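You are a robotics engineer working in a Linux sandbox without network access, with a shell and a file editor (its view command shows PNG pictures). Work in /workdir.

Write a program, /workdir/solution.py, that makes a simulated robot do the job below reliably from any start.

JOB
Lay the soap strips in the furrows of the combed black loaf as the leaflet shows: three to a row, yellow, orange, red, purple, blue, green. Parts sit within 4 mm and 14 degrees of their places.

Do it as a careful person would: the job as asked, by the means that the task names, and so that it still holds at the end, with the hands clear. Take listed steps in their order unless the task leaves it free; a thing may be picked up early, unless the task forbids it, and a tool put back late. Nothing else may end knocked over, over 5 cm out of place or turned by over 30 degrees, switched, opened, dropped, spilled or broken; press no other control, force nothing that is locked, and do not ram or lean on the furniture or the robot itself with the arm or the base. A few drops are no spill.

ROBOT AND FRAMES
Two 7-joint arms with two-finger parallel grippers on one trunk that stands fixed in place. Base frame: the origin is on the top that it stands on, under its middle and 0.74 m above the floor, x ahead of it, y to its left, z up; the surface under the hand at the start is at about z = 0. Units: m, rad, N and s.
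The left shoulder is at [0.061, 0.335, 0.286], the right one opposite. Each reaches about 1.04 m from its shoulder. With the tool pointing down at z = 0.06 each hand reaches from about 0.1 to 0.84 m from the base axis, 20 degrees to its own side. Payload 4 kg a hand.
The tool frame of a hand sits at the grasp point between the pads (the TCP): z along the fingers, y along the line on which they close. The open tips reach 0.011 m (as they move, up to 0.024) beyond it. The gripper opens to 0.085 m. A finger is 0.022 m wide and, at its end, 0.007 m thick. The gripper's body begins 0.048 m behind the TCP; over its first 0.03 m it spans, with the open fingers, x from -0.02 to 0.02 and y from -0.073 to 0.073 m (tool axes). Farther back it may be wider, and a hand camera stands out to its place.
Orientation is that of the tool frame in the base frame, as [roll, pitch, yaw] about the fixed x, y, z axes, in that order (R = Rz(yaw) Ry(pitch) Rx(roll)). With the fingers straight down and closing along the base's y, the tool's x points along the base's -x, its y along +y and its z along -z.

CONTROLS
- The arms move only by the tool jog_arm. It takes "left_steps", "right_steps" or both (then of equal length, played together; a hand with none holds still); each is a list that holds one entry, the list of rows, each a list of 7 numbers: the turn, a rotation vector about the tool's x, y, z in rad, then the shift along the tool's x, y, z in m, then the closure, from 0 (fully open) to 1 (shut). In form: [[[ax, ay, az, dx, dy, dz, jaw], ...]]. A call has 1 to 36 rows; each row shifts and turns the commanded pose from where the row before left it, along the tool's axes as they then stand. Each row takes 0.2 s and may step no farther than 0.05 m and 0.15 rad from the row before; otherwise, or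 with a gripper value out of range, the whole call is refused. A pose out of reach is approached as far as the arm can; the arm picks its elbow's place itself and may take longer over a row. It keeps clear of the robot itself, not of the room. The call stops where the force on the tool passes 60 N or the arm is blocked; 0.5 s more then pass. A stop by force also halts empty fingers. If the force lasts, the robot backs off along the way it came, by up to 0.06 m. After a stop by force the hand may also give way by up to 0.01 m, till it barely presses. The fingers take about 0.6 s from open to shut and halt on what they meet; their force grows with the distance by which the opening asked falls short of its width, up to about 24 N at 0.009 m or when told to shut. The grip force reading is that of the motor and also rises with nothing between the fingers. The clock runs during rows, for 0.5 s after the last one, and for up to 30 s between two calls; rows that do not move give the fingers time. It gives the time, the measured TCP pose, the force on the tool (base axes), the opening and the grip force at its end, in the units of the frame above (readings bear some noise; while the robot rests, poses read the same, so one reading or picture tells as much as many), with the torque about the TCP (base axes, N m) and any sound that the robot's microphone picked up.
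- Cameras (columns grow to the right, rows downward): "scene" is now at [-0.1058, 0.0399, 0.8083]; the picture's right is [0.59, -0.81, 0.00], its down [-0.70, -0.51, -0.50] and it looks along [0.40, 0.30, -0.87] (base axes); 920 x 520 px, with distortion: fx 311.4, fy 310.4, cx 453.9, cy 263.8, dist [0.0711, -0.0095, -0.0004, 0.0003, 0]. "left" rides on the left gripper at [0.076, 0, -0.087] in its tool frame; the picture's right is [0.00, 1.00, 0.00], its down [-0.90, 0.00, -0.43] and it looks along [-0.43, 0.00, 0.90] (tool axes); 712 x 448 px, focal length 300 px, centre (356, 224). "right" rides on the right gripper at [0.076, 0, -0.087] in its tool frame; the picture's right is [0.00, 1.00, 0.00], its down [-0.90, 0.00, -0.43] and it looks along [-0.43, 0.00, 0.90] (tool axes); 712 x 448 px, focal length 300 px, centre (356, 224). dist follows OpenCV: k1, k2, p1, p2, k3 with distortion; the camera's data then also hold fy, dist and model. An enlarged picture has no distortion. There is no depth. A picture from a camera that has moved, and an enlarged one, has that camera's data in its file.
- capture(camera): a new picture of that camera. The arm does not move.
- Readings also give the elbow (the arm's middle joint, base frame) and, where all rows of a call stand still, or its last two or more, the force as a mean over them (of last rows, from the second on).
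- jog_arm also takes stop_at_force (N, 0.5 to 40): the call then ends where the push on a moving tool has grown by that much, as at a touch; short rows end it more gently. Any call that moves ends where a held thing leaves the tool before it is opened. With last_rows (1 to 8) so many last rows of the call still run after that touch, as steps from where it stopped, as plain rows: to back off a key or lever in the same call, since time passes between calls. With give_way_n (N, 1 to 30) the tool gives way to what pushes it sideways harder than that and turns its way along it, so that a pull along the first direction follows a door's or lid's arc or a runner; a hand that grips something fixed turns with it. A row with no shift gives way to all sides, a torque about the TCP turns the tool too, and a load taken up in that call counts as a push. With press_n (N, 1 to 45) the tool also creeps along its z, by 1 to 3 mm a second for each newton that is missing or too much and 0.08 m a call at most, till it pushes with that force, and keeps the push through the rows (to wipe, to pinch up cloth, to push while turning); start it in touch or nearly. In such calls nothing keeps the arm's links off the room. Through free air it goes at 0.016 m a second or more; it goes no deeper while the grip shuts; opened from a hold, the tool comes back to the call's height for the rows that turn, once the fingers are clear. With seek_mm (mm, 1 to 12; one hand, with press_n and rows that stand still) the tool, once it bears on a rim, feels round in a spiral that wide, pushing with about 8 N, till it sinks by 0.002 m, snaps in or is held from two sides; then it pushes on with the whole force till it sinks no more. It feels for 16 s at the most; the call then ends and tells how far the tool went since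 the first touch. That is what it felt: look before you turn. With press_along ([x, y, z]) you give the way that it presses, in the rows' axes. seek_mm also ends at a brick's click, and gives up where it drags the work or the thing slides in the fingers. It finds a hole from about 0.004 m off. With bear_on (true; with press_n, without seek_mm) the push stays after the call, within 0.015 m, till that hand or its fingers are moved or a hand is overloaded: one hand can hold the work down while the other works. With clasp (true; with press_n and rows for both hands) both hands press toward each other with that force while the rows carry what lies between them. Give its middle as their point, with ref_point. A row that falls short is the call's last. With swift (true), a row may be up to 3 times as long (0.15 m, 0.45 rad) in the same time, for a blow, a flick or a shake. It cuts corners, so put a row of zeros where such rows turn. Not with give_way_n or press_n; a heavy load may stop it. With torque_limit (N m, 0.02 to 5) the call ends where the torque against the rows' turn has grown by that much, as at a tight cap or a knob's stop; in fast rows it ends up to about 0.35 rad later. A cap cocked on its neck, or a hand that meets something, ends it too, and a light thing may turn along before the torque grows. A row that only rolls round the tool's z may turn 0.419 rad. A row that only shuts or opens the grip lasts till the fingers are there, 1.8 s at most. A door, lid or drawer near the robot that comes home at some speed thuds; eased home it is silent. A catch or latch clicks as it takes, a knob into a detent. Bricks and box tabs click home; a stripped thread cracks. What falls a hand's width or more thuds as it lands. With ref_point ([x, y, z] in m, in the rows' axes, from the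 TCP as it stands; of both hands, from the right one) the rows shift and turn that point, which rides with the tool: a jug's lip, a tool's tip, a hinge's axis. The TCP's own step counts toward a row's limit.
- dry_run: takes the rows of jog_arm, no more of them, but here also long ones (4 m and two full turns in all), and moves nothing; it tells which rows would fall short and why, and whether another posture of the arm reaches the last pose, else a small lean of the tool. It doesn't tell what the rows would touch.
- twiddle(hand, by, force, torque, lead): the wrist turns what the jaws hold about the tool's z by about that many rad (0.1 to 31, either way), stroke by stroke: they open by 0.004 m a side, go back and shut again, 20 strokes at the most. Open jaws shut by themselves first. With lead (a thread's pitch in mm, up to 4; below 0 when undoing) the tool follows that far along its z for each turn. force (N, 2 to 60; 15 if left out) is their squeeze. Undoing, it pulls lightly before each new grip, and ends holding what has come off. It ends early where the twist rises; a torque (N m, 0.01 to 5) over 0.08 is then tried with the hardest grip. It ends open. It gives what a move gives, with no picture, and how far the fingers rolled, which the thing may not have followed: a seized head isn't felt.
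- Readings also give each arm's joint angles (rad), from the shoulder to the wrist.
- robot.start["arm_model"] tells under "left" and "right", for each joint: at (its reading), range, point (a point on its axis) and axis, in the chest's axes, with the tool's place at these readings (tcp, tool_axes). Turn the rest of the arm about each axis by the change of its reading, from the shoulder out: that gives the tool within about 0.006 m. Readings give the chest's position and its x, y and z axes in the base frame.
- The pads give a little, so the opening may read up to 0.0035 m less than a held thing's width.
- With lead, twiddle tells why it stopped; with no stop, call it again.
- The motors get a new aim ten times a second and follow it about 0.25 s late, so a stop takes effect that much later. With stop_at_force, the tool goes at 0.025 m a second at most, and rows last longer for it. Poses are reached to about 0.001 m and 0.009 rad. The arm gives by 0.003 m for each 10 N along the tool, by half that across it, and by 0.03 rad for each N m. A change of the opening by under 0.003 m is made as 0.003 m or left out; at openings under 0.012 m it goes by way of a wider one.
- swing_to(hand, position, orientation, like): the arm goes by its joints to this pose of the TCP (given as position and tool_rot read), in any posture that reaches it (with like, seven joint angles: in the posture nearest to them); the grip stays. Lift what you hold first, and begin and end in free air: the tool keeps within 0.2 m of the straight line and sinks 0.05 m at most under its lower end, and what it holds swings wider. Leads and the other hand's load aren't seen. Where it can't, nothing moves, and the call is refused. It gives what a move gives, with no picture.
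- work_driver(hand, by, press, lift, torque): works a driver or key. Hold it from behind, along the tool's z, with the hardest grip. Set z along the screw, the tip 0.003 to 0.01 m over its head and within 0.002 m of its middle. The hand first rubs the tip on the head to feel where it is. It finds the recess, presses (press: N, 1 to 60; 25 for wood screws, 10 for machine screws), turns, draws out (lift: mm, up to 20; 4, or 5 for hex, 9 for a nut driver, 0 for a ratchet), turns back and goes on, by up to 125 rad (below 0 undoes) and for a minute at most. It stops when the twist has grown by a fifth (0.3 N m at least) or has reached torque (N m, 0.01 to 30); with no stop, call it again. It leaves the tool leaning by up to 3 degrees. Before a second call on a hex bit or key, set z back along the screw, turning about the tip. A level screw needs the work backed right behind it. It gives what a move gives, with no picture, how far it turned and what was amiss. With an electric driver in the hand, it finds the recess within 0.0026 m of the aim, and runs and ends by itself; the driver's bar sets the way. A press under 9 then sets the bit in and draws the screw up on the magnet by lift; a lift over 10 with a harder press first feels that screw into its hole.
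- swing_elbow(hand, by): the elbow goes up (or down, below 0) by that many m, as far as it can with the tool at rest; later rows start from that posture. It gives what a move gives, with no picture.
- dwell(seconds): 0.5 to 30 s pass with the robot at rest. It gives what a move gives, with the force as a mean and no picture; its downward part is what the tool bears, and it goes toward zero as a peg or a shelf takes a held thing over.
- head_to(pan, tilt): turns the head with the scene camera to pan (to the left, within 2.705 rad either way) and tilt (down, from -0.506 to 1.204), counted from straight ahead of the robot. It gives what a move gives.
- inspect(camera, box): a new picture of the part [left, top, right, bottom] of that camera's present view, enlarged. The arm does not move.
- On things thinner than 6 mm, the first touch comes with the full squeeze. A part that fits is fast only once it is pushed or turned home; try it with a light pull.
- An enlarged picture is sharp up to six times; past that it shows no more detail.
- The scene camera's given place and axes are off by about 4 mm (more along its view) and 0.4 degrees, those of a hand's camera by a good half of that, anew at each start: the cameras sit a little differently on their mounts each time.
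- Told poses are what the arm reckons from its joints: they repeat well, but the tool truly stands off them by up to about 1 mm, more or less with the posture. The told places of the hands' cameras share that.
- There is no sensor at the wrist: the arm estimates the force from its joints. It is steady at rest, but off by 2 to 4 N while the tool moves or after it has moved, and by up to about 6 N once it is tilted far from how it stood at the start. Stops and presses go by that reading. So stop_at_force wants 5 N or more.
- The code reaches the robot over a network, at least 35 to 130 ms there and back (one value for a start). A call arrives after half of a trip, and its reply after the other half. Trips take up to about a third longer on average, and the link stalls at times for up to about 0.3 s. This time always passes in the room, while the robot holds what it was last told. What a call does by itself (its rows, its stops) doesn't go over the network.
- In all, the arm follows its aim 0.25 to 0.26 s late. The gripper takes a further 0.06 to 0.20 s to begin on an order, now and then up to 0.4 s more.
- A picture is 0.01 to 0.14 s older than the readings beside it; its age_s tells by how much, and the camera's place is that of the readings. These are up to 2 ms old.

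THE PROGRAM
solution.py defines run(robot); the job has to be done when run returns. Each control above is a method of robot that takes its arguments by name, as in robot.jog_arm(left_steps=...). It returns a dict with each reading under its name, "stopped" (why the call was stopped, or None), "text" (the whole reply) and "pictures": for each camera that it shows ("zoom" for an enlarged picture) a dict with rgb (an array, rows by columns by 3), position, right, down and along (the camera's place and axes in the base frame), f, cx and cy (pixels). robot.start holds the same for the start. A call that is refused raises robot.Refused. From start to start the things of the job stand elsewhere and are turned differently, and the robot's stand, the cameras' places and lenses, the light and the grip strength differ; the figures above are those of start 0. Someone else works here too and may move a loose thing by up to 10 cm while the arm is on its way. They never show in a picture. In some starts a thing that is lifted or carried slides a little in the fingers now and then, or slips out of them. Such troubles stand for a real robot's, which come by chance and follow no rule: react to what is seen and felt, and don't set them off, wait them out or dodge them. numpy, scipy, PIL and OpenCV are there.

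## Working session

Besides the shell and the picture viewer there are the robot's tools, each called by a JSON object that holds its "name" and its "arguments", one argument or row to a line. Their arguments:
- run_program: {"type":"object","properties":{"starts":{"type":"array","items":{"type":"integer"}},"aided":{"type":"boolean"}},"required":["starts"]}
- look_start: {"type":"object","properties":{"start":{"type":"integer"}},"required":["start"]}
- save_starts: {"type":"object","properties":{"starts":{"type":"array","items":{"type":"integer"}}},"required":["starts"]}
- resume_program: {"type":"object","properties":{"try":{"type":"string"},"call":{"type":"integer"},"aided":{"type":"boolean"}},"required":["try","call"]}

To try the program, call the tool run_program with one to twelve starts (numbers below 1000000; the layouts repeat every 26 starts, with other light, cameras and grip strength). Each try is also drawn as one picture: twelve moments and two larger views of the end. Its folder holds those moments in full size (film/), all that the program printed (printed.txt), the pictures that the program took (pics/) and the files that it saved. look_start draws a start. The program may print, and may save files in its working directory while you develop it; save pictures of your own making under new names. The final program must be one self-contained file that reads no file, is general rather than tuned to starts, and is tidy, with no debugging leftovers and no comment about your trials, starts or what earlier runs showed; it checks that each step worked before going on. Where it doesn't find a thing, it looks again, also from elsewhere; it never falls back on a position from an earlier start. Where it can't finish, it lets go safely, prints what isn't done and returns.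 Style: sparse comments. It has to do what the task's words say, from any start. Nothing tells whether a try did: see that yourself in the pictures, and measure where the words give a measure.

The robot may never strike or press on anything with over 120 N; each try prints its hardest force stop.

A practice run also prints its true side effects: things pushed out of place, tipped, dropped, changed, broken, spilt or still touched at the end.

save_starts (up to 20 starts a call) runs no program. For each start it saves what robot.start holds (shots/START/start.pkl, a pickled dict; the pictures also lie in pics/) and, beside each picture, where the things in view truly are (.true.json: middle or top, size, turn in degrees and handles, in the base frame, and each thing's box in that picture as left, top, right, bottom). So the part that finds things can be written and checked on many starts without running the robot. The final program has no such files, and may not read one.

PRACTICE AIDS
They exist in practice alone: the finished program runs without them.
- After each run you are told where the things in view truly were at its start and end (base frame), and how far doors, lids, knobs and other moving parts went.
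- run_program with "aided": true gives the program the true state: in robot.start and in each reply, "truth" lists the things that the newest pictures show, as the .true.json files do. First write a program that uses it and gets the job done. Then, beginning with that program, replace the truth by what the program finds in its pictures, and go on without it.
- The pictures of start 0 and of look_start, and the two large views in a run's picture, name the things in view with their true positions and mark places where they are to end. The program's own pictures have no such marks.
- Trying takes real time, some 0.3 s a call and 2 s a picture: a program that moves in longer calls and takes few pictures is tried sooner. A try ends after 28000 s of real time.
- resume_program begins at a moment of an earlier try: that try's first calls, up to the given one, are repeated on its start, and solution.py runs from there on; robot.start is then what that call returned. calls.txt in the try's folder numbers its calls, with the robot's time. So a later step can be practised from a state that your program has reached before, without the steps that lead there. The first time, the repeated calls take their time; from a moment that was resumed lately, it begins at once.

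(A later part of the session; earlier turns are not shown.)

```bash
cd /workdir && cat src/d_job.py
```

```text
# ---------------------------------------------------------------- the job

def tool_at(tips):
    """Tool poses, fingers down, from frames at the fingertips."""
    return tips @ DOWN @ frame(z=-TIP)


def grip_table(offsets, pitches, rolls):
    """Grips in a strip's frame, the strip as it then sits in the tool, and what each costs."""
    offset, pitch, roll, flip = grid(offsets, deg(pitches), deg(rolls), (0, np.pi))
    z = np.maximum(GRIP_Z, 0.003 + 0.009 * np.sin(abs(pitch)) + (OPEN / 2 + 0.0076) * np.sin(abs(roll)))
    grips, level = (tool_at(frame(offset, 0, z, pitch=pitch, roll=r) @ frame(yaw=flip)) for r in (roll, 0))
    return grips, inv(level), 40 * abs(offset) + 3 * abs(pitch) + 6 * abs(roll)


UPRIGHT_GRIPS = grip_table((0, -0.012, 0.012, -0.023, 0.023), (0,), (0, -5, 5, -10, 10))
LEANING_GRIPS = grip_table((0, -0.016, 0.016, -0.032, 0.032), (-12, 12, -24, 24, -36, 36, -48, 48), (0, -8, 8))
PLAIN_GRIPS = grip_table((0,), (0,), (0,))
END_GRIPS = grip_table((0, -0.03, 0.03), (0, -24, 24, -42, 42), (0,))


class Strip:
    def __init__(self, colour):
        self.colour, self.pose, self.scale, self.whole = colour, None, np.inf, False
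        self.stamp, self.checked, self.failures = -1, None, 0


class Job:
    def __init__(self, robot):
        self.robot = robot
        self.arms = [Arm(robot, 'left'), Arm(robot, 'right')]
        self.mould = self.bench = None
        self.strips, self.laid, self.placers = [], {}, []
        self.cells = self.seen = None
        self.outlooks, self.pictures = {}, 0

    # -- the room

    def fixtures(self):
        solids = MAST + [arm.column for arm in self.arms]
        if self.mould is None:
            return solids + [Solid(frame(), 0.1, 1, -1.2, 1.2, 0, 0.12), Solid(frame(), -1, 1, -0.68, -2, 0, 2)]
        solids += mould_solids(self.mould) + bench_solids(self.bench)
        if self.laid:
            solids.append(Solid(self.mould, -0.043, 0.043, -0.146, 0.146, 0, FLOOR_Z + HEIGHT))
        return solids

    def solids(self, without=None):
        return self.fixtures() + [strip_solid(s.pose) for s in self.strips if s is not without]

    def seat(self, slot, mould=None):
        return (self.mould if mould is None else mould) @ frame(FURROWS[slot[0]], SEATS[slot[1]], FLOOR_Z, np.pi / 2)

    # -- getting about

    def travel(self, arm, goal, q, then=(), without=None):
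        """Take a hand to the goal, if it can get there and on through the legs in then."""
        for other in self.arms:
            if other is not arm and not other.parked:
                self.park(other)
        return self.go(arm, goal, q, then, without)

    def go(self, arm, goal, q, then=(), without=None):
        for legs in itertools.islice(arm.route(goal, q, self.solids(without)), 3):
            if arm.can(legs + list(then)):
                arm.follow(legs)
                return True
        return False

    def park(self, arm):
        x, out, z, yaw = grid((0.16, 0.26), (0.46, 0.34, 0.22), (0.33, 0.4), deg(np.arange(0, 360, 30)))
        poses = frame(x, arm.base[1] + out * np.sign(arm.base[1]), z, yaw) @ DOWN
        q, ok = arm.solve(poses)
        ok &= arm.room(poses, self.fixtures(), SPAN, q=q) > 0.025
        order = np.argsort(arm.effort(q) + 0.3 * abs(q[:, 6]) - 8 * out + 99 * ~ok)
        if not any(self.go(arm, poses[i], q[i]) for i in order[:4]):
            arm.move(raised(arm.pose, max(0, 0.36 - arm.pose[2, 3])))
            self.swing(arm, poses[order[0]], q[order[0]])
        arm.parked = True

    def swing(self, arm, pose, q):
        try:
            arm.read(self.robot.swing_to(
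                hand=arm.side, position=pose[:3, 3].tolist(), like=q.tolist(),
                orientation=Rotation.from_matrix(pose[:3, :3]).as_euler('xyz').tolist()))
        except self.robot.Refused as refusal:
            raise Trouble(f'{arm.side} arm cannot swing: {refusal}')

    def switch_cost(self, arm):
        return 2.0 * sum(not other.parked for other in self.arms if other is not arm)

    # -- the mould

    def find_mould(self):
        picture = self.robot.start['pictures']['scene']
        for pan in (0.0, 0.6, -0.6, 0.3, None):
            score, pose = spot_mould(View(picture), (0.42, 0.0), (0.22, 0.75), deg(np.arange(-30, 31, 2)))
            if score > 1.3:
                self.mould = self.bench = pose
                break
            if pan is None:
                raise Trouble('the loaf was not found')
            for arm in self.arms:
                if not arm.parked:
                    self.park(arm)
            self.robot.head_to(pan=pan, tilt=1.05)
            picture = self.robot.capture(camera='scene')['pictures']['scene']
        corners = np.stack([self.seat(slot) for slot in itertools.product((0, 5), (0, 2))])
        for arm in sorted(self.arms, key=lambda arm: np.linalg.norm(arm.base - pose[:2, 3])):
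            ok = [arm.solve(tool_at(raised(corners @ turn, z)))[1] for turn in (np.eye(4), FLIP) for z in (0.01, 0.1)]
            if np.all(np.reshape(ok, (2, 2, 4)).all(1).any(0)):
                self.placers.append(arm)
        if not self.placers:
            raise Trouble('the loaf is out of reach')
        views = self.calibrate(self.placers[0])
        self.bench = self.mould
        x, y = grid(np.arange(-0.45, 0.31, 0.03), np.arange(-0.57, 0.58, 0.03))
        cells = apply(self.bench, np.c_[x, y, np.full(len(x), 0.012)])
        free = clearance(cells[:, None], 0, self.fixtures()) > 0.008
        self.cells, self.seen = cells[free], np.zeros(free.sum(), bool)
        self.weights = np.where((np.hypot(x, y) < 0.42) & (x < 0.17) & (abs(y) < 0.37), 1, 0.1)[free]
        for view in views:
            self.take_stock(self.placers[0], view)

    def calibrate(self, arm):
        """Measure the mould and this hand's camera against each other, from several sides."""
        x, y, z, yaw = np.array([(0.0, 0.05, 0.26, -90), (-0.02, -0.08, 0.18, 90), (0.0, -0.05, 0.26, 90),
                                 (0.02, 0.08, 0.18, -90), (-0.04, 0.0, 0.24, 180), (0.04, 0.0, 0.3, 20)]).T
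        poses = self.mould @ frame(x, y, z, deg(yaw)) @ DOWN
        q, ok = arm.solve(poses)
        order = [i for i in np.argsort(q[:, 6] * -np.sign(arm.q[6] or 1)) if ok[i]]
        views = [arm.view() for i in order if self.travel(arm, poses[i], q[i])]
        if len(views) < 3:
            raise Trouble(f'the {arm.side} hand cannot look round the loaf')
        arm.cast = np.median([view.cast() for view in views], 0)
        widest = max(views, key=lambda view: view.shows(apply(self.mould, RIM_POINTS)).sum())
        _, rough = spot_mould(widest, self.mould[:2, 3], (0.025, 0.025), heading(self.mould) + deg(np.arange(-3, 4)))
        mould, mount, _, agree = fit_rim(views, rough, np.zeros(6), (0.007, 0.004, 0.002))
        if agree < 0.5:
            raise Trouble('the rim of the mould could not be measured')
        self.mould, arm.mount, arm.calibrated = mould, mount, True
        for view in views:
            view.balance(arm.cast)
        return views

    def check_mould(self, arm, view):
        """The mould's pose as this picture has it; it is looked for anew if it has gone."""
        mould, _, expected, agree = fit_rim([view], self.mould, windows=(0.004 if arm.calibrated else 0.007, 0.002))
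        if expected > 50 and agree < 0.2:
            self.refind_mould(arm)
            raise Trouble('the mould was not where it had been')
        return mould

    def refind_mould(self, arm):
        arm.move(raised(arm.pose, max(0, 0.24 - arm.pose[2, 3])))
        for arm in [arm] if arm.held is not None else self.placers:
            for z, yaw in ((0.33, 180), (0.33, 90), (0.33, -90), (0.33, 20)):
                pose = self.mould @ frame(z=z, yaw=deg(yaw)) @ frame(0.04) @ DOWN
                (q,), (ok,) = arm.solve(pose[None])
                if not (ok and self.travel(arm, pose, q)):
                    continue
                view = arm.view()
                _, rough = spot_mould(view, self.mould[:2, 3], (0.12, 0.12), heading(self.mould) + deg(np.arange(-40, 41, 2)))
                mould, _, expected, agree = fit_rim([view], rough)
                if expected > 100 and agree > 0.6:
                    self.mould, self.outlooks = mould, {}
                    return

    # -- the strips on the bench

    def observe(self, arm):
        view = arm.view()
        self.check_mould(arm, view)
        self.take_stock(arm, view)

    def take_stock(self, arm, view):
        self.pictures += 1
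        fixtures = self.fixtures()
        hidden = view.hidden(fixtures, HEIGHT / 2)
        self.seen |= view.shows(self.cells, fixtures, 20) & (np.linalg.norm(self.cells - view.eye, axis=1) < 0.55)
        for fit in sorted(find_strips(view, hidden), key=lambda fit: -fit.shown):
            known = [s for s in self.strips if s.colour == fit.colour and apart(s.pose, fit.pose)[0] < 0.025]
            strip = min(known, key=lambda s: apart(s.pose, fit.pose)[0]) if known else Strip(fit.colour)
            if strip.stamp == self.pictures:
                continue
            if not known:
                self.strips.append(strip)
            strip.stamp = self.pictures
            changed = known and fit.whole and (np.array(apart(strip.pose, fit.pose)) > (0.008, 0.1)).any()
            close = fit.whole and fit.scale < 0.0011
            if changed or close or (fit.whole, -fit.scale) >= (strip.whole, -strip.scale):
                turned = known and np.cos(heading(strip.pose) - heading(fit.pose)) < 0
                strip.pose = fit.pose @ FLIP if turned else fit.pose
                strip.scale, strip.whole, strip.checked = fit.scale, fit.whole, arm if close else None
        for strip in list(self.strips):
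            spine = apply(strip.pose, SPINE)
            if strip.stamp != self.pictures and view.shows(spine).all() and np.linalg.norm(spine[5] - view.eye) < 0.5:
                if not (view.silhouette(apply(strip.pose, SHAPE), 3) & hidden).any():
                    self.strips.remove(strip)

    def outlook(self, arm, points, spacing, heights):
        """Tool poses round some points, and which of the points the camera would see from each."""
        low, high = points[:, :2].min(0) - 0.1, points[:, :2].max(0) + 0.1
        x, y, z, yaw, pitch = grid(np.arange(low[0], high[0], spacing), np.arange(low[1], high[1], spacing),
                                   heights, deg(np.arange(0, 360, 45)) + heading(self.bench), deg((0, 25, -20)))
        poses = frame(x, y, z, yaw, pitch) @ DOWN @ frame(*-CAMERA[:3, 3])
        local = apply(inv(poses @ CAMERA), points)
        a, b, c = local.transpose(2, 0, 1)
        span = np.linalg.norm(local, axis=-1)
        shown = (abs(a) < c) & (b > -0.64 * c) & (b < 0.06 * c) & (span < np.minimum(0.53, 1.6 * z[:, None]))
        keep = np.flatnonzero(shown.any(1) & (np.hypot(x - arm.base[0], y - arm.base[1]) < 0.85))
        q, ok = arm.solve(poses[keep])
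        keep, q = keep[ok], q[ok]
        i, j = np.nonzero(shown[keep])
        eyes = np.c_[x, y, z][keep][i]
        for s in self.fixtures():
            clear = ~s.blocks(eyes, points[j] - eyes, 0.006)
            i, j, eyes = i[clear], j[clear], eyes[clear]
        shown = np.zeros((len(keep), len(points)), bool)
        shown[i, j] = True
        return SimpleNamespace(arm=arm, poses=poses[keep], q=q, shown=shown, span=span[keep].mean(1))

    def look_from_best(self, outlooks, merits):
        """Look from the best viewpoint that can be reached; those tried are struck off."""
        merit, which, index = (np.concatenate(part) for part in zip(
            *[(m, np.full(len(m), k), np.arange(len(m))) for k, m in enumerate(merits)]))
        refusals = 0
        for n in np.argsort(-merit)[:150]:
            o, i = outlooks[which[n]], index[n]
            if merit[n] <= 0 or refusals > 10:
                break
            o.shown[i] = False
            if o.arm.room(o.poses[i, None], self.solids(), max(o.arm.opening, OPEN), q=o.q[i, None])[0] > 0.025:
                o.arm.opening = OPEN
                if self.travel(o.arm, o.poses[i], o.q[i]):
                    self.observe(o.arm)
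                    return True
                refusals += 1
        return False

    def look_at(self, strip, arms):
        points = apply(strip.pose, SHAPE[[0, 8, 16, 24, 4, 12, 20, 28]])
        outlooks = [self.outlook(arm, points, 0.045, (0.2, 0.27)) for arm in arms]
        jitter = np.random.default_rng(self.pictures)
        return self.look_from_best(outlooks, [
            o.shown.all(1) / (o.arm.effort(o.q) + 15 * o.span + self.switch_cost(o.arm)
                              + min(strip.failures, 3) * jitter.random(len(o.q))) for o in outlooks])

    def missing(self, colour):
        row = list(COLOURS).index(colour)
        return 3 - sum(slot[0] == row for slot in self.laid) - sum(s.colour == colour for s in self.strips)

    def survey(self, enough):
        """Look over what has not been seen of the bench until enough() holds."""
        for _ in range(16):
            if enough():
                break
            for arm in self.arms:
                if arm not in self.outlooks:
                    self.outlooks[arm] = self.outlook(arm, self.cells, 0.1, (0.28, 0.38))
            outlooks = list(self.outlooks.values())
            gains = [o.shown @ (self.weights * ~self.seen) for o in outlooks]
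            if not self.look_from_best(outlooks, [(gain > 0.25) * gain / (2 + o.arm.effort(o.q) + self.switch_cost(o.arm))
                                                  for o, gain in zip(outlooks, gains)]):
                break
        return enough()

    # -- choosing what to do

    def grips(self, pose, arms, table, solids, margin=MARGIN):
        """Grips of a table that fit a strip at this pose, cheapest first."""
        options = []
        for arm in arms:
            poses = pose @ table[0]
            q, ok = arm.solve(poses)
            which = np.flatnonzero(ok)
            room = arm.room(poses[which], solids, OPEN, q=q[which]) if len(which) else []
            for i, gap in zip(which, room):
                if gap >= margin:
                    cost = table[2][i] + 200 * max(0, 0.014 - gap) + 0.5 * arm.effort(q[i]) + self.switch_cost(arm)
                    options.append(SimpleNamespace(arm=arm, grip=table[0][i], held=table[1][i], q=q[i], gap=gap,
                                                   cost=cost + 3 * max(0, abs(q[i, 6]) - 2.5) + 3 * max(0, 0.4 - q[i, 5])))
        return sorted(options, key=lambda option: option.cost)

    def way_out(self, option, pose, solids):
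        """Find the straight way by which the hand comes to a grip and leaves with the strip."""
        arm, at = option.arm, pose @ option.grip
        lying = clearance(apply(pose, SPINE)[None], WIDTH / 2, solids)[0]
        back = -at[:3, 2]
        for away in (back, np.array([0, 0, 1.0]), (back + [0, 0, 1]) / 2):
            hover = shifted(at, 0.09 * away)
            (q,), (ok,) = arm.solve(hover[None])
< truncated lines 294-326 >
...arm])
            return False
        return True

    def needs_look(self, arm, strip, hover):
        eye = (hover @ CAMERA)[:3, 3]
        rays = apply(strip.pose, SHAPE) - eye
        return strip.checked is not arm and any(s.blocks(eye, rays, 0.005).any() for s in self.fixtures())

    def lower(self, arm, goal, away, guarded):
        """Go down a straight way, feeling for contact over the last part."""
        near = shifted(goal, away * min(1, guarded / away[2]))
        if guarded < away[2]:
            arm.move(near)
        arm.move(goal, 0.01, stop_at_force=10)

    def pick(self, strip, lay=True):
        """Take up a strip. Returns the grip used, or None if things have to be planned anew."""
        for option in itertools.islice(self.options(strip, lay), 14):
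            arm = option.arm
            if self.needs_look(arm, strip, option.hover):
                strip.failures += not self.look_at(strip, [arm]) or strip.checked is not arm
                return None
            arm.opening = OPEN
            if self.travel(arm, option.hover, option.q_hover, [line(option.hover, strip.pose @ option.grip)]):
                break
        else:
            self.drag(strip)
            return None
        if not self.approach(arm, strip):
            return None
        goal, solids = strip.pose @ option.grip, self.solids(without=strip)
        gap = arm.room(line(goal, shifted(goal, option.away))[::3], solids, OPEN).min()
        if gap < MARGIN - 0.001:
            return None
        for other in self.strips:
            other.checked = None
        if gap < 0.012:
            arm.move(shifted(goal, option.away))
        self.lower(arm, goal, option.away, 0.02 if gap > 0.012 else 0.07)
        arm.settle(goal, 0.0008)
        arm.grip(0.0)
        if not 0.0105 < arm.width < 0.017:
            raise Trouble(f'the fingers closed to {arm.width:.4f} m on a {strip.colour} strip')
        self.strips.remove(strip)
        option.width, option.origin = arm.width, strip.pose
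        arm.held = option.held
        if option.direct:
            option.direct = self.measure_hold(arm, strip.colour)
        arm.move(shifted(arm.pose, option.away))
        return option

    def measure_hold(self, arm, colour):
        """Measure how the strip sits in the fingers, still on the bench; whether that is level and upright."""
        view = arm.view()
        if arm.held[0, 0] < 0:
            arm.held = arm.held @ FLIP
        lying = arm.pose @ arm.held
        lying[2, 3] = 0
        mask = view.mask(colour) & view.silhouette(apply(lying, SHAPE * (1.2, 1.4, 1)))
        front, rear = strip_ends(view, colour, lying)
        if mask.sum() < 300 or not abs(front - rear) < 0.003 or arm.width > 0.0134:
            return False
        fit = fit_strip([Outline(view, mask, np.zeros_like(mask), lying)], lying)
        arm.held = inv(arm.pose) @ lying @ frame((front + rear) / 2, (inv(lying) @ fit.pose)[1, 3])
        return True

    def check_hold(self, arm, view, option):
        """Follow a slide of the strip along the fingers; whether it is still held well enough to lay."""
        front, rear = strip_ends(view, option.strip.colour, arm.pose @ arm.held)
        if abs(front - rear) < 0.003:
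            slide = (front + rear) / 2
        elif abs(front - rear) < 0.006:
            slide = front
        elif abs(front) < 0.002 and not rear > -0.012:
            slide = 0
        else:
            return False
        arm.held = arm.held @ frame(slide)
        return abs(arm.width - option.width) < 0.0006

    def release(self, arm, opening, away):
        arm.held = None
        arm.grip(opening)
        arm.move(shifted(arm.pose, away))

    def lay(self, option, slot):
        """Carry the held strip in from the bare side to its seat. Returns False if it has to be gripped anew."""
        arm = option.arm
        tips = FLOOR_Z + HEIGHT + 0.0011 if slot[0] else RIM_Z + 0.0025

        def way_in(mould, turn, out):
            aim = self.seat(slot, mould) @ turn @ inv(arm.held)
            goal = tool_at(frame(*aim[:2, 3], tips, heading(aim @ DOWN)))
            above = raised(goal, FLOOR_Z + 0.029 - tips)
            return shifted(above, -(FURROWS[slot[0]] + out) * mould[:3, 0]), above, goal

        ways, outs = (np.eye(4), FLIP) * 3, np.repeat((0.08, 0.06, 0.04), 2)
        gates = np.stack([way_in(self.mould, turn, out)[0] for turn, out in zip(ways, outs)])
        q, ok = arm.solve(gates)
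        for i in np.argsort(arm.effort(q) + 2 * (abs(q[:, 6]) > 2.6) - 40 * outs):
            gate, above, goal = way_in(self.mould, ways[i], outs[i])
            if ok[i] and self.travel(arm, gate, q[i], [line(gate, above), line(above, goal)]):
                break
        else:
            return False
        for there in (False, True):
            view = arm.view()
            mould = self.check_mould(arm, view)
            if not self.check_hold(arm, view, option):
                if there:
                    arm.follow([line(arm.pose, above), line(above, gate)], 0.02)
                return False
            _, above, goal = way_in(mould, ways[i], outs[i])
            if not there:
                arm.follow([line(arm.pose, above), line(above, goal)], 0.025)
        arm.settle(goal, 0.0005)
        self.release(arm, LOOSE, [0, 0, 0.085] + (arm.pose @ arm.held - arm.pose)[:3, 3] * (1, 1, 0) - 0.028 * arm.pose[:3, 0])
        self.laid[slot] = option.strip.colour
        view = arm.view()
        self.judge(arm, view, self.check_mould(arm, view), slot)
        return True

    def judge(self, arm, view, mould, slot):
        seat = self.seat(slot, mould)
        return strip_ends(view, self.laid[slot], seat if seat[:3, 0] @ arm.pose[:3, 0] > 0 else seat @ FLIP)

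    def set_down(self, option, keep_clear=()):
        """Put the held strip on a free spot from which it can be laid."""
        arm, solids = option.arm, self.solids() + list(keep_clear)
        inner = self.cells[self.seen & (self.weights == 1)]
        cell, yaw = grid(np.arange(len(inner)), deg(np.arange(0, 360, 30)))
        spots = frame(*inner[cell, :2].T, 0, yaw)
        spots = spots[clearance(apply(spots, SPINE), 0, solids) > 0.027]
        unseen = self.cells[~self.seen]
        spots = spots[[np.linalg.norm(unseen - T[:3, 3], axis=1).min(initial=1) > 0.05 for T in spots]]
        grip = inv(arm.held)
        q, ok = arm.solve(spots @ grip)
        cost = 0.5 * arm.effort(q) + 3 * np.linalg.norm(spots[:, :2, 3] - self.mould[:2, 3], axis=1)
        tried = 0
        for i in np.flatnonzero(ok)[np.argsort(cost[ok])]:
            way = SimpleNamespace(arm=arm, grip=grip, q=q[i])
            if (arm.room(spots[i, None] @ grip, solids, OPEN, q=q[i, None])[0] < 0.01 or not self.way_out(way, spots[i], solids)
                    or not any(abs(o.q[6]) < 2.6 and o.q[5] > 0.4 for o in self.grips(spots[i], self.placers, PLAIN_GRIPS, solids, 0.014))):
                continue
            goal = raised(spots[i] @ grip, 0.001)
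            if self.travel(arm, way.hover, way.q_hover, [line(way.hover, goal)]):
                self.lower(arm, goal, way.away, 0.015)
                self.release(arm, OPEN, way.away)
                self.observe(arm)
                return
            tried += 1
            if tried > 10:
                break
        raise Trouble('there is no free spot to put a strip down')

    def drags(self, strip):
        """Straight drags, fingertips on the strip, to where it can be gripped; the best first."""
        fixtures, others = self.fixtures(), [s for s in self.strips if s is not strip]
        along = np.add.outer((90, -90), (0, -2, 2, -4.5, 4.5, -8, 8)).ravel()
        angles = np.r_[heading(self.bench) + deg(np.r_[along, np.arange(0, 360, 30)]), heading(strip.pose) + np.array([0, np.pi])]
        steps = np.arange(0, 0.3, 0.02)
        yaw, lean, at, aside = grid(deg(np.arange(0, 360, 30)) + heading(self.bench), deg((0, -2.5, 4, 7)), (0, -0.022, 0.022), (0, -0.004, 0.004))
        touch = apply(strip.pose, np.c_[at, aside, np.full(len(at), HEIGHT - 0.003)])
        hands = tool_at(frame(*touch.T, yaw, lean))
        room = self.arms[0].room(hands, fixtures, 0.0)
        bother = 3 * abs(lean) + 15 * abs(at) + 100 * abs(aside)
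        margin = np.clip(room.max() - 0.001, 0.0015, MARGIN)
        plans = []
        for angle in angles:
            moves = steps[:, None] * [np.cos(angle), np.sin(angle), 0]
            poses = shifted(np.tile(strip.pose, (len(steps), 1, 1)), moves)
            spines = apply(poses, SPINE)
            free = clearance(spines, WIDTH / 2, fixtures)
            alive, least = np.flatnonzero(room > margin), room.copy()
            for k, move in list(enumerate(moves))[1:]:
                if free[k] < min(0.004, free[0] - 0.0005) or not len(alive):
                    break
                least[alive] = np.minimum(least[alive], self.arms[0].room(shifted(hands[alive], move), fixtures, 0.0))
                alive = alive[least[alive] > margin]
                if not len(alive):
                    break
                blockers = [s for s in others if clearance(spines[:k + 1], WIDTH / 2, [strip_solid(s.pose)]).min() < 0.012]
                costs = bother[alive] + 400 * np.maximum(0, 0.012 - least[alive])
                plan = dict(move=move, goal=poses[k], blockers=blockers, hands=hands[alive[np.argsort(costs)]],
                            lane=[strip_solid(T) for T in poses[:k + 1]])
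                plans.append(SimpleNamespace(**plan, final=True, cost=8 * steps[k] + 4 * len(blockers) + costs.min()))
                if k == 1:
                    eased = self.arms[0].room(shifted(hands, move), fixtures, 0.0).max()
                    if eased > room.max() + 0.001:
                        plans.append(SimpleNamespace(**plan, final=False, cost=100 - 1000 * eased + 4 * len(blockers)))
        for plan in sorted(plans, key=lambda plan: plan.cost):
            solids = fixtures + [strip_solid(s.pose) for s in others if s not in plan.blockers]
            if plan.final and not self.can_grip(plan.goal, self.arms, END_GRIPS, solids, 0.009):
                continue
            for arm in sorted(self.arms, key=lambda arm: (not arm.calibrated, self.switch_cost(arm))):
                stops = [raised(plan.hands, 0.13), plan.hands, shifted(plan.hands, plan.move), raised(shifted(plan.hands, plan.move), 0.13)]
                q, ok = arm.solve(stops[0])
                for stop in stops[1:]:
                    ok &= arm.solve(stop, q)[1]
                for i in np.flatnonzero(ok)[:2]:
                    legs = [line(a[i], b[i]) for a, b in zip(stops, stops[1:])]
                    if arm.room(np.concatenate(legs[::2])[::3], solids, 0.0).min() > margin:
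                        yield SimpleNamespace(**vars(plan), arm=arm, q=q[i], legs=legs)

    def drag(self, strip):
        """Draw a strip out of a spot that is too tight for the fingers."""
        for plan in itertools.islice(self.drags(strip), 40):
            arm = plan.arm
            if plan.blockers:
                option = self.pick(plan.blockers[0], lay=False)
                if option:
                    self.set_down(option, plan.lane)
                return
            if strip.checked is not arm:
                strip.failures += not self.look_at(strip, [arm]) or strip.checked is not arm
                return
            arm.opening = 0.0
            if self.travel(arm, plan.legs[0][0], plan.q, plan.legs):
                break
        else:
            strip.failures += 1
            raise Trouble(f'a {strip.colour} strip lies out of reach')
        planned = strip.pose
        self.observe(arm)
        if strip not in self.strips or apart(planned, strip.pose)[0] > 0.003:
            return
        touch = plan.legs[0][-1]
        self.lower(arm, raised(touch, 0.007), np.array([0, 0, 0.123]), 0.09)
        arm.follow([line(arm.pose, touch), *plan.legs[1:2]], 0.003)
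        strip.pose, strip.checked, strip.whole = plan.goal, None, False
        arm.move(plan.legs[2][-1], 0.02)
        self.observe(arm)

    # -- the whole job

    def recover(self):
        """After trouble: open an empty or failed hand and draw it back."""
        for arm in self.arms:
            if arm.parked:
                continue
            try:
                if arm.width < 0.005 or arm.pose[2, 3] < 0.06:
                    arm.held = None
                if arm.held is None:
                    arm.grip(OPEN)
                if arm.pose[2, 3] < 0.17:
                    arm.move(shifted(arm.pose, -0.09 * arm.pose[:3, 2]), 0.015)
                if arm.held is not None:
                    self.set_down(SimpleNamespace(arm=arm))
                else:
                    self.observe(arm)
            except Trouble as trouble:
                print(trouble)

    def search(self, colour):
        def enough():
            return any(s.colour == colour for s in self.strips)
        if not self.survey(enough):
            self.seen[:], self.outlooks = False, {}
            self.survey(enough)
        return enough()

    def free_all(self):
        for _ in range(12):
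            stuck = [s for s in self.strips if s.failures < 4 and not any(self.options(s))]
            if not stuck:
                break
            try:
                self.drag(stuck[0])
            except Trouble as trouble:
                print(trouble)
                self.recover()

    def fill(self, slot):
        colour = list(COLOURS)[slot[0]]
        for _ in range(24):
            if slot in self.laid:
                return
            try:
                if not self.search(colour):
                    return
                strip = min((s for s in self.strips if s.colour == colour),
                            key=lambda s: next((o.cost for o in self.options(s)), 20 + 2 * s.failures))
                best = next(self.options(strip), None)
                if best and best.direct and not best.arm.calibrated:
                    self.calibrate(best.arm)
                option = self.pick(strip)
                if option and not (option.direct and option.arm.calibrated and self.lay(option, slot)):
                    self.set_down(option)
            except Trouble as trouble:
                print(trouble)
                self.recover()

    def work(self):
        self.find_mould()
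        self.survey(lambda: all(self.missing(colour) <= 0 for colour in COLOURS))
        self.free_all()
        for slot in itertools.product(range(6), range(3)):
            self.fill(slot)


def run(robot):
    job = Job(robot)
    try:
        job.work()
    except Trouble as trouble:
        print(trouble)
        job.recover()
    for arm in job.arms:
        if not arm.parked:
            job.park(arm)
    for slot in itertools.product(range(6), range(3)):
        if slot not in job.laid:
            print(f'not done: {list(COLOURS)[slot[0]]} strip {slot[1] + 1} is not in its furrow')
```

```bash
cd /workdir && sed -n 285,330p src/d_job.py; cat src/dev.py src/x_roll.py rp.py ed.py build.py
```

```text
    def way_out(self, option, pose, solids):
        """Find the straight way by which the hand comes to a grip and leaves with the strip."""
        arm, at = option.arm, pose @ option.grip
        lying = clearance(apply(pose, SPINE)[None], WIDTH / 2, solids)[0]
        back = -at[:3, 2]
        for away in (back, np.array([0, 0, 1.0]), (back + [0, 0, 1]) / 2):
            hover = shifted(at, 0.09 * away)
            (q,), (ok,) = arm.solve(hover[None])
            way = line(at, hover)[::3]
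            if (ok and abs(q - option.q).max() < 1 and arm.room(way, solids, OPEN).min() >= MARGIN
                    and clearance(apply(way @ inv(option.grip), SPINE), WIDTH / 2, solids).min() >= min(0.003, lying - 0.0005)):
                option.away, option.hover, option.q_hover = 0.09 * away, hover, q
                return True
        return False

    def options(self, strip, lay=True):
        """Workable grips on a strip, cheapest first; those marked direct can lay it at once."""
        solids = self.solids(without=strip)
        for arms, table in ((self.arms, UPRIGHT_GRIPS), (self.arms, LEANING_GRIPS)):
            options = self.grips(strip.pose, arms, table, solids)
            for option in options:
                option.strip, option.direct = strip, lay and option.grip[2, 2] < -0.9999 and option.arm in self.placers
                option.cost += 6 * (not option.direct) + 2 * strip.failures
            for option in sorted(options, key=lambda option: option.cost)[:60]:
                if self.way_out(option, strip.pose, solids):
                    yield option

    def can_grip(self, pose, arms, table, solids, margin):
        return any(self.way_out(option, pose, solids) for option in self.grips(pose, arms, table, solids, margin)[:6])

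    # -- handling a strip

    def approach(self, arm, strip):
        """At the hover pose: whether the strip has just been seen closely, and lies as planned."""
        planned = strip.pose
        self.observe(arm)
        if strip not in self.strips or (np.array(apart(planned, strip.pose)) > (0.006, 0.09)).any():
            return False
        if strip.checked is not arm:
            strip.failures += 1
            self.look_at(strip, [arm])
            return False
        return True

    def needs_look(self, arm, strip, hover):
import time as _time, traceback as _tb
np.set_printoptions(precision=4, suppress=True, linewidth=200)
CAP = 1000
class Proxy:
    def __init__(s, r):
        s.r, s.start, s.Refused, s.n, s.clock, s.truth = r, r.start, r.Refused, 0, 0, r.start.get('truth')
        s.counts = {}
    def __getattr__(s, name):
        def call(**k):
            s.n += 1; s.counts[name] = s.counts.get(name, 0) + 1
            if s.clock > CAP or s.n > 2 * CAP: raise KeyboardInterrupt
            rep = getattr(s.r, name)(**k)
            s.clock = rep.get('clock', s.clock)
            if rep.get('truth'): s.truth = rep['truth']
            if name == 'dry_run' and 'fall short' in rep['text']: log('   dry:', rep['text'][:230].replace('\n', ' '))
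            if name != 'dry_run' and 'out of reach' in rep['text']: log('   REACH', [l[:260] for l in rep['text'].split('\n') if 'out of reach' in l])
            if rep.get('stopped'): log('   STOP', rep['stopped'])
            for l in rep['text'].split('\n'):
                if 'sound' in l.lower() or 'heard' in l.lower(): log('   SOUND', l[:200])
            return rep
        return call
PX = None
import pickle as _pk, builtins as _b
LOG = open('log.txt', 'w'); VIEWS = []; JOB = None
def log(*a): _b.print(f'[{PX.n:4d} {PX.clock:6.1f}]', *a, file=LOG, flush=True)
def print(*a):
    log('PRINT', *a)
    if str(a[0]).startswith(('not done', 'Traceback')): _b.print(*a)
_init = Job.__init__
def init(self, robot):
    global JOB
    JOB = self; _init(self, robot)
Job.__init__ = init
_view = Arm.view
def view(self, box=None):
    v = _view(self, box)
    VIEWS.append(dict(n=PX.n, side=self.side, pose=self.pose, mount=self.mount, width=self.width, cast=self.cast, mould=JOB.mould, bench=JOB.bench,
                      laid=dict(JOB.laid), held=self.held, truth=things(), box=box, strips=[(s.colour, s.pose) for s in JOB.strips]))
    return v
Arm.view = view
_ends = strip_ends
def strip_ends(view, colour, pose):
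    r = _ends(view, colour, pose); log('    ends', np.round(np.array(r) * 1000, 1)); return r
_release = Job.release
def release(self, arm, opening, away):
    log('    release force', arm.force, 'z', arm.pose[2, 3].round(4), 'w', arm.width); _release(self, arm, opening, away)
Job.release = release
def desc(x):
    if isinstance(x, Strip): return f'{x.colour}({x.pose[0,3]:.3f},{x.pose[1,3]:.3f},{np.degrees(heading(x.pose)):.0f})'
    if isinstance(x, Arm): return x.side
    if isinstance(x, SimpleNamespace):
        if hasattr(x, 'grip'): return f'<{x.arm.side} direct={getattr(x,"direct",None)} gap={getattr(x,"gap",0)*1000:.0f} w={getattr(x,"width",0):.4f} at={x.grip[0,3]:.3f} p={np.degrees(np.arcsin(x.grip[0,2])):.0f} r={np.degrees(np.arcsin(x.grip[1,2])):.0f}>'
        return '<..>'
    if isinstance(x, (tuple, bool, str, int, type(None))): return str(x)
    return type(x).__name__
def traced(cls, name, after=None):
    f = getattr(cls, name)
    def g(self, *a, **k):
        log(name, *map(desc, a))
        try: r = f(self, *a, **k)
        except Trouble as t:
            log(' ', name, 'TROUBLE', t); raise
        if after: after(self, r, *a)
        return r
    setattr(cls, name, g)
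def things():
    t = PX.truth or []
    return [x for x in (t['things'] if isinstance(t, dict) else t) if 'strip' in x['name']]
def _cal(job, r, arm): log('  mould', job.mould[:2, 3], np.degrees(heading(job.mould)).round(2), 'mount', arm.mount, 'cast', arm.cast, 'views', len(r))
def _sur(job, r, *a): log('  known', len(job.strips), 'seen', job.seen.mean().round(2), r, *map(desc, job.strips))
def _pick(job, r, *a): log('  ->', desc(r), '' if r is None else f'held {r.arm.held[:2,3]} q {r.arm.q}')
for n in ('drag', 'set_down', 'recover', 'look_at', 'park', 'refind_mould', 'swing'): traced(Job, n)
traced(Job, 'calibrate', _cal); traced(Job, 'pick', _pick)
traced(Job, 'lay', lambda job, r, *a: log('  ->', r))
_survey = Job.survey
def survey(self, enough):
    if enough(): return True
    log('survey'); r = _survey(self, enough); _sur(self, r); return r
Job.survey = survey
_judge = Job.judge
def judge(self, arm, view, mould, slot):
    r = _judge(self, arm, view, mould, slot)
    seat = self.seat(slot, mould); s = ''
    T = [t for t in things() if t['name'].startswith(list(COLOURS)[slot[0]])]
    if T:
        t = min(T, key=lambda t: np.linalg.norm(t['centre'][:2] - seat[:2, 3]))
        if np.linalg.norm(t['centre'][:2] - seat[:2, 3]) < .05 or slot[0] < 5:
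            s = f"true {np.round((t['centre'][:2] - seat[:2,3])*1000,1)} z {t['centre'][2]} yaw {t['yaw']} tilt {t.get('tilt')}"
    log('  judge', slot, r if not isinstance(r, list) else np.round(np.array(r) * 1000, 1), s, 'mould', mould[:2, 3], np.degrees(heading(mould)).round(2))
    if slot[1] == 1:
        px = view.project(apply(seat, SHAPE)); lo, hi = px.min(0) - 15, px.max(0) + 15
        arm.view([max(lo[0] - 40, 0), max(lo[1], 0), min(hi[0] + 40, 712), min(hi[1], 448)])
    return r
Job.judge = judge
_run = run
def run(robot):
    global PX
    PX = Proxy(robot)
    try: _run(PX)
    except KeyboardInterrupt: print('not done: CAP')
    except Exception: log(_tb.format_exc()); print('Traceback', _tb.format_exc()[-300:])
    log('END', PX.counts, 'cpu', round(_time.process_time()))
    _pk.dump(VIEWS, open('views.pkl', 'wb'))
CAP = 420
def hand_at(pose, roll, z, flip, y=0.0):
    return pose @ tool_at(frame(0, y, z, roll=roll) @ frame(yaw=flip))
def zoom_on(arm, pose):
    v = View(dict(rgb=np.zeros((448, 712, 3)), f=299.6, cx=356, cy=224, **dict(zip(('right', 'down', 'along', 'position'), (arm.pose @ arm.camera)[:3].T))), arm.pose, arm.mount)
    px = v.project(apply(pose, SHAPE)); lo, hi = px.min(0) - 12, px.max(0) + 12
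    return arm.view([max(lo[0], 0), max(lo[1], 0), min(hi[0], 712), min(hi[1], 448)])
def work(self):
    self.find_mould(); arm = self.placers[0]
    self.survey(lambda: all(self.missing(colour) <= 0 for colour in COLOURS))
    rng = np.random.default_rng(int(abs(arm.mount[0]) * 1e7))
    # a strip that can be rolled where it lies
    best = []
    for s in self.strips:
        if s.colour == 'green': continue
        for flip in (0, np.pi):
            H = np.stack([hand_at(s.pose, deg(r), z, flip) for r, z in ((-42, .016), (0, .01), (42, .016))])
            q, ok = arm.solve(H)
            if ok.all() and np.ptp(q[:, 6]) < 2.5 and abs(q[:, 6]).max() < 2.8:
                best.append((min(arm.room(H, self.solids(without=s), OPEN, q=q).min(), .02) + .01 * min(np.hypot(*(s.pose[:2, 3] - arm.base)), .45), id(s), s, flip))
    log('cands', [(round(b[0], 3), desc(b[2])) for b in sorted(best)[::-1][:4]])
    _, _, strip, flip = max(best); sign = 1
    def state():
        t = min((t for t in things() if t['name'].startswith(strip.colour)), key=lambda t: np.linalg.norm(t['centre'][:2] - strip.pose[:2, 3]))
        return t['tilt'], t['centre'], t['yaw']
    def look():
        for y in (0.13, -0.13, 0):
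            g = hand_at(strip.pose, 0, 0.07 if y else 0.09, flip, y) @ frame(-0.05 if y else 0)
            q, ok = arm.solve(g[None]); arm.opening = OPEN
            if y and (not ok[0] or arm.room(g[None], self.solids(), OPEN)[0] < .015): continue
            if self.go(arm, g, q[0]):
                if not y: self.observe(arm)
                zoom_on(arm, strip.pose); VIEWS[-1].update(strip=strip.pose, colour=strip.colour, y=y, state=state())
    look(); home = strip.pose
    for trial in range(30):
        a, b, style = rng.choice([15, 20, 25]), rng.choice([30, 36, 42]), rng.choice(3)
        before = state(); P = strip.pose; op = 0.02
        a, b = -sign * deg(a), sign * deg(b)
        za = 0.0008 + (op / 2 + 0.0076) * abs(np.sin(a)); za = max(za, 0.0063)
        ya = -np.tan(a) * (za - 0.0068)
        A = hand_at(P, a, za, flip, ya)
        arm.opening = op
        arm.follow([line(arm.pose, raised(A, 0.03))]); arm.move(A, 0.01); arm.settle(A, 0.0005)
        arm.grip(0.0); w = arm.width; f0 = arm.force
        zb = 0.0005 + max(0.0146 * abs(np.sin(b)), 0.022 * abs(np.sin(b)) - 0.005 * np.cos(b))
        back = (inv(P) @ home)[1, 3]
        B = hand_at(P, b, zb, flip, np.clip(back, -.02, .02))
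        arm.follow([line(arm.pose, raised(A, 0.005)), line(raised(A, 0.005), raised(B, 0.005)), line(raised(B, 0.005), B)], 0.02); arm.settle(B, 0.0005)
        f1, w1 = arm.force, arm.width
        ahead = -sign * P[:3, 1]
        arm.opening = w + 0.005
        arm.move(raised(B, 0.0015))
        if style == 0: arm.move(shifted(arm.pose, -0.025 * arm.pose[:3, 2]), 0.005)
        if style == 1: arm.move(shifted(arm.pose, 0.02 * ahead + [0, 0, 0.012]), 0.005)
        if style == 2: arm.move(shifted(arm.pose, 0.02 * ahead + [0, 0, 0.003]), 0.005)
        arm.move(raised(arm.pose, 0.04))
        strip.pose = P @ frame(0, np.clip(back, -.02, .02) - sign * 0.005)
        g = hand_at(strip.pose, 0, 0.09, flip); arm.opening = OPEN; arm.move(g); self.observe(arm)
        if strip not in self.strips:
            new = min((s for s in self.strips if s.colour == strip.colour), key=lambda s: apart(s.pose, strip.pose)[0])
            if np.cos(heading(new.pose) - heading(strip.pose)) < 0: new.pose = new.pose @ FLIP
            strip = new
        log('TRIAL', round(np.degrees(a)), round(np.degrees(b)), style, 'w', w, w1, 'F', f0[2], f1[2], 'tilt', before[0], '->', state()[0], 'moved', np.round((inv(P) @ strip.pose)[:2, 3] * 1000))
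        if state()[0] != before[0] and trial < 12: look()
Job.work = work
# replay of saved views: V=views('020_start2'); v=mk(rec)
import pickle,glob,os,build,geo,pic,sys
exec(build.s)
np.set_printoptions(precision=4, suppress=True, linewidth=200)
def views(run):
    d=glob.glob(f'/workdir/runs/{run}')[0]; V=pickle.load(open(d+'/views.pkl','rb')); F=pic.files(run)
    for r in V: r['file']=F.get(r['n']); r['run']=run
    return [r for r in V if r['file']]
def mk(r):
    v=View(geo.load(r['file'][:-4]),r['pose'],r['mount'],r['width']); v.balance(r['cast']); return v
def at(V,n): return max((r for r in V if r['n']<=n),key=lambda r:r['n'])
def crop(r,x0=286,x1=426,y0=100,y1=400,k=2):
    im=cv2.imread(r['file'])[y0:y1,x0:x1]; im=cv2.resize(im,None,fx=k,fy=k,interpolation=cv2.INTER_CUBIC)
    cv2.putText(im,f"{r['run'][-2:]}:{r['n']}",(2,14),0,.5,(255,0,255),1); return im
def sub(p,a,b,n=1):
    p='/workdir/src/'+p+'.py'; s=open(p).read(); assert s.count(a)>=1,(p,a); open(p,'w').write(s.replace(a,b) if n==0 else s.replace(a,b,n))
def between(p,a,b,new):
    p='/workdir/src/'+p+'.py'; s=open(p).read(); i=s.index(a); j=s.index(b,i) if b else len(s); open(p,'w').write(s[:i]+new+s[j:])
import sys
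s=''.join(open(f'/workdir/src/{n}.py').read() for n in('a_base','b_vision','c_arm','d_job'))
if __name__=='__main__':
    for extra in sys.argv[1:]: s+='\n\n'+open(f'/workdir/src/{extra}.py').read()
    open('/workdir/solution.py','w').write(s)
```

```bash
cd /workdir && cat runs/021_start1/log.txt | cut -c1-260; echo ------; cat runs/021_start9/log.txt | cut -c1-260; echo; head -30 runs/021_start1/printed.txt | cut -c1-200; ls runs/021_start9 runs/021_start9/pics | head -60
```

```text
[   0    0.0] calibrate left
[   0    0.0] park right
[  20   26.3]   mould [0.3898 0.0807] 0.42 mount [-0.0012 -0.0026 -0.0019  0.001   0.0044  0.0015] cast [1.0546 1.0231 0.9223] views 6
[  20   26.3] survey
[  29   42.3]   known 19 seen 0.65 True yellow(0.247,0.062,4) red(0.156,0.090,95) purple(0.236,0.025,-180) green(0.137,0.182,159) purple(0.260,0.278,95) green(0.255,0.118,-0) blue(0.262,0.181,170) green(0.207,-0.244,162) orange(0.135,-0.045,99) red(0.243,-0.01
[  29   42.3] cands [(np.float64(-0.01), 'purple(0.442,0.318,159)'), (np.float64(-0.044), 'orange(0.135,-0.045,99)')]
[  34   49.5] PRINT left arm fell short
[  34   49.5] recover
[  36   53.0] PRINT left arm fell short
[  36   53.0] park left
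[  38   57.5] PRINT not done: yellow strip 1 is not in its furrow
[  38   57.5] PRINT not done: yellow strip 2 is not in its furrow
[  38   57.5] PRINT not done: yellow strip 3 is not in its furrow
[  38   57.5] PRINT not done: orange strip 1 is not in its furrow
[  38   57.5] PRINT not done: orange strip 2 is not in its furrow
[  38   57.5] PRINT not done: orange strip 3 is not in its furrow
[  38   57.5] PRINT not done: red strip 1 is not in its furrow
[  38   57.5] PRINT not done: red strip 2 is not in its furrow
[  38   57.5] PRINT not done: red strip 3 is not in its furrow
[  38   57.5] PRINT not done: purple strip 1 is not in its furrow
[  38   57.5] PRINT not done: purple strip 2 is not in its furrow
[  38   57.5] PRINT not done: purple strip 3 is not in its furrow
[  38   57.5] PRINT not done: blue strip 1 is not in its furrow
[  38   57.5] PRINT not done: blue strip 2 is not in its furrow
[  38   57.5] PRINT not done: blue strip 3 is not in its furrow
[  38   57.5] PRINT not done: green strip 1 is not in its furrow
[  38   57.5] PRINT not done: green strip 2 is not in its furrow
[  38   57.5] PRINT not done: green strip 3 is not in its furrow
[  38   57.5] END {'dry_run': 12, 'jog_arm': 15, 'capture': 10, 'inspect': 1} cpu 8
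------
[   0    0.0] calibrate left
[   0    0.0] park right
[  20   26.8]   mould [0.3894 0.4814] 0.21 mount [-0.0011  0.0011 -0.0045 -0.0034  0.0029  0.0009] cast [1.0294 1.0054 0.9648] views 6
[  20   26.8] survey
[  26   37.1]   known 18 seen 0.66 True orange(0.516,0.215,164) yellow(0.216,0.682,-179) blue(0.242,0.576,13) orange(0.495,0.474,100) purple(0.205,0.633,18) purple(0.313,0.732,8) orange(0.090,0.573,20) green(0.214,0.530,8) purple(0.250,0.416,1) red(0.124,0.418
[  26   37.1] cands [(np.float64(-0.006), 'orange(0.516,0.215,164)'), (np.float64(-0.01), 'yellow(0.450,0.713,13)')]
[  35   51.0]    STOP stopped in row 11 (left hand): the force on the tool passed its limit at 72 N (the readings are from after the stop); the commanded pose is now the measured one
[  35   51.0] PRINT left arm stopped: stopped in row 11 (left hand): the force on the tool passed its limit at 72 N (the readings are from after the stop); the commanded pose is now the measured one
[  35   51.0] recover
[  38   54.4] park left
[  40   59.7] PRINT not done: yellow strip 1 is not in its furrow
[  40   59.7] PRINT not done: yellow strip 2 is not in its furrow
[  40   59.7] PRINT not done: yellow strip 3 is not in its furrow
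[  40   59.7] PRINT not done: orange strip 1 is not in its furrow
[  40   59.7] PRINT not done: orange strip 2 is not in its furrow
[  40   59.7] PRINT not done: orange strip 3 is not in its furrow
[  40   59.7] PRINT not done: red strip 1 is not in its furrow
[  40   59.7] PRINT not done: red strip 2 is not in its furrow
[  40   59.7] PRINT not done: red strip 3 is not in its furrow
[  40   59.7] PRINT not done: purple strip 1 is not in its furrow
[  40   59.7] PRINT not done: purple strip 2 is not in its furrow
[  40   59.7] PRINT not done: purple strip 3 is not in its furrow
[  40   59.7] PRINT not done: blue strip 1 is not in its furrow
[  40   59.7] PRINT not done: blue strip 2 is not in its furrow
[  40   59.7] PRINT not done: blue strip 3 is not in its furrow
[  40   59.7] PRINT not done: green strip 1 is not in its furrow
[  40   59.7] PRINT not done: green strip 2 is not in its furrow
[  40   59.7] PRINT not done: green strip 3 is not in its furrow
[  40   59.7] END {'dry_run': 11, 'jog_arm': 18, 'capture': 10, 'inspect': 1} cpu 8

not done: yellow strip 1 is not in its furrow
not done: yellow strip 2 is not in its furrow
not done: yellow strip 3 is not in its furrow
not done: orange strip 1 is not in its furrow
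not done: orange strip 2 is not in its furrow
not done: orange strip 3 is not in its furrow
not done: red strip 1 is not in its furrow
not done: red strip 2 is not in its furrow
not done: red strip 3 is not in its furrow
not done: purple strip 1 is not in its furrow
not done: purple strip 2 is not in its furrow
not done: purple strip 3 is not in its furrow
not done: blue strip 1 is not in its furrow
not done: blue strip 2 is not in its furrow
not done: blue strip 3 is not in its furrow
not done: green strip 1 is not in its furrow
not done: green strip 2 is not in its furrow
not done: green strip 3 is not in its furrow
runs/021_start9:
calls.txt
film
film.png
log.txt
pics
printed.txt
solution.py
views.pkl

runs/021_start9/pics:
000_left.json
000_left.png
000_right.json
000_right.png
000_scene.json
000_scene.png
006_left.json
006_left.png
010_left.json
010_left.png
013_left.json
013_left.png
017_left.json
017_left.png
020_left.json
020_left.png
024_left.json
024_left.png
028_left.json
028_left.png
031_left.json
031_left.png
035_left.json
035_left.png
036_zoom.json
036_zoom.png
046_left.json
046_left.png
```

```bash
cd /workdir
grep -c . runs/019_start1/log.txt; sed -n 1,40p runs/020_start2/log.txt | cut -c1-200; grep -h -B6 "left the tool" runs/019_start1/log.txt runs/020_start8/log.txt | cut -c1-170 | head -70
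```

```text
[   0    0.0] calibrate left
[   0    0.0] park right
[  20   23.7]   mould [0.389  0.0804] 0.13 mount [-0.0001  0.0008  0.0012 -0.0009  0.0022 -0.0023] cast [1.0266 1.     0.9743] views 6
[  20   23.7] survey
[  26   34.1]   known 18 seen 0.64 True orange(0.264,0.249,162) blue(0.450,-0.200,20) red(0.441,-0.257,7) red(0.258,0.182,4) green(0.213,0.299,172) yellow(0.192,0.386,25) green(0.242,0.115,180) yellow
[  26   34.1] drag yellow(0.381,0.310,168)
[  26   34.1] look_at yellow(0.381,0.310,168) list
[  29   41.9] drag yellow(0.381,0.309,168)
[  38   65.3] pick yellow(0.237,0.053,8)
[  45   76.0]     ends [0.4 0.6]
[  46   77.9]   -> <left direct=True gap=26 w=0.0127 at=0.000 p=0 r=0> held [ 0.0005 -0.001 ] q [ 0.264  0.562 -1.009  2.136  0.674  0.801  1.3  ]
[  46   77.9] lay <left direct=True gap=26 w=0.0127 at=0.000 p=0 r=0> (0, 0)
[  49   82.3]     ends [0.2 0.4]
[  51   84.6]     ends [ 0.2 -0.8]
[  54   87.9]     release force [0.7 2.7 0.3] z 0.1264 w 0.0127
[  57   90.8]     ends [2.2 1.2]
[  57   90.8]   judge (0, 0) [2.2 1.2] true [ 0.4 -1.5] z 0.099 yaw 90.0 tilt 0 mould [0.389  0.0804] 0.11
[  57   90.8]   -> True
[  57   90.8] pick yellow(0.191,0.386,25)
[  57   90.8] park left
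[  67  114.3]   -> <right direct=False gap=13 w=0.0133 at=-0.012 p=0 r=10> held [ 0.012 -0.   ] q [ 1.316  1.014 -0.065  0.831 -0.058  1.154 -0.918]
[  67  114.3] set_down <right direct=False gap=13 w=0.0133 at=-0.012 p=0 r=10>
[  71  120.2]     release force [-0.2  0.2 -0.6] z 0.0318 w 0.0133
[  74  123.2] calibrate right
[  92  142.0]   mould [0.3893 0.0815] -0.02 mount [-0.0005 -0.0013 -0.0032 -0.0019 -0.0042 -0.0009] cast [1.0255 0.9921 0.9825] views 6
[  92  142.0] pick yellow(0.238,0.049,150)
[  99  150.1]     ends [-0.6 -0.2]
[ 100  151.9]   -> <right direct=True gap=29 w=0.0127 at=0.000 p=0 r=0> held [-0.0004  0.0006] q [ 0.803  0.552 -0.463  1.855  0.33   0.813  1.176]
[ 100  151.9] lay <right direct=True gap=29 w=0.0127 at=0.000 p=0 r=0> (0, 1)
[ 103  154.7]     ends [0.4 0.2]
[ 105  157.1]     ends [ 1. nan]
[ 108  160.4]     release force [-0.6 -0.9 -0.7] z 0.1275 w 0.0127
[ 111  163.2]     ends [1.4 nan]
[ 111  163.2]   judge (0, 1) [1.4 nan] true [-0.2  0.2] z 0.099 yaw 90.0 tilt 0 mould [0.3897 0.0818] -0.0
[ 112  163.2]   -> True
[ 112  163.2] pick yellow(0.363,0.309,168)
[ 119  175.9]   -> <right direct=False gap=14 w=0.0127 at=0.042 p=-24 r=0> held [-0.0265  0.    ] q [ 1.239  1.237 -0.775  0.613  1.127  1.581  1.246]
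[ 119  175.9] set_down <right direct=False gap=14 w=0.0127 at=0.042 p=-24 r=0>
[ 120  175.9]    dry: right hand would fall short: row 2, 3 (row 2: the arm would meet the other arm; short by 0.018 m and 0.0 rad; another posture of the arm reaches the last pose)
[ 121  175.9]    dry: right hand would fall short: row 2 (row 2: the arm would meet the other arm; short by 0.009 m and 0.0 rad; another posture of the arm reaches the last pose)
[ 159  211.7] pick orange(0.479,-0.148,101)
[ 169  228.9]   -> <right direct=False gap=4 w=0.0132 at=0.012 p=0 r=-10> held [0.012 0.   ] q [ 0.918  0.506  0.611  1.99  -0.449  0.6   -1.415]
[ 169  228.9] set_down <right direct=False gap=4 w=0.0132 at=0.012 p=0 r=-10>
[ 173  236.6]     release force [0.4 0.4 1.3] z 0.0323 w 0.0132
[ 176  239.5] pick orange(0.239,-0.039,0)
[ 183  245.4]     ends [0.8 1.2]
[ 184  246.7]    STOP stopped in row 4 (right hand): the held thing left the tool; the commanded pose is now the measured one
[ 184  246.7]   pick TROUBLE right arm stopped: stopped in row 4 (right hand): the held thing left the tool; the commanded pose is now the measured one
[ 184  246.7] PRINT right arm stopped: stopped in row 4 (right hand): the held thing left the tool; the commanded pose is now the measured one
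--
[ 380  478.1]     release force [-0.7 -0.1 -1.9] z 0.1315 w 0.0127
[ 383  480.9]     ends [-0.2  nan]
[ 383  480.9]   judge (4, 2) [-0.2  nan] true [ 1.  -0.8] z 0.099 yaw 90.0 tilt 0 mould [0.3887 0.0809] 0.24
[ 383  480.9]   -> True
[ 383  480.9] pick green(0.409,-0.166,110)
[ 390  492.1]     ends [-0.8  1.8]
[ 391  493.6]    STOP stopped in row 5 (left hand): the held thing left the tool; the commanded pose is now the measured one
[ 391  493.6]   pick TROUBLE left arm stopped: stopped in row 5 (left hand): the held thing left the tool; the commanded pose is now the measured one
[ 391  493.6] PRINT left arm stopped: stopped in row 5 (left hand): the held thing left the tool; the commanded pose is now the measured onegrep: runs/019_start1/log.txt: No such file or directory
grep: runs/019_start1/log.txt: No such file or directory
```

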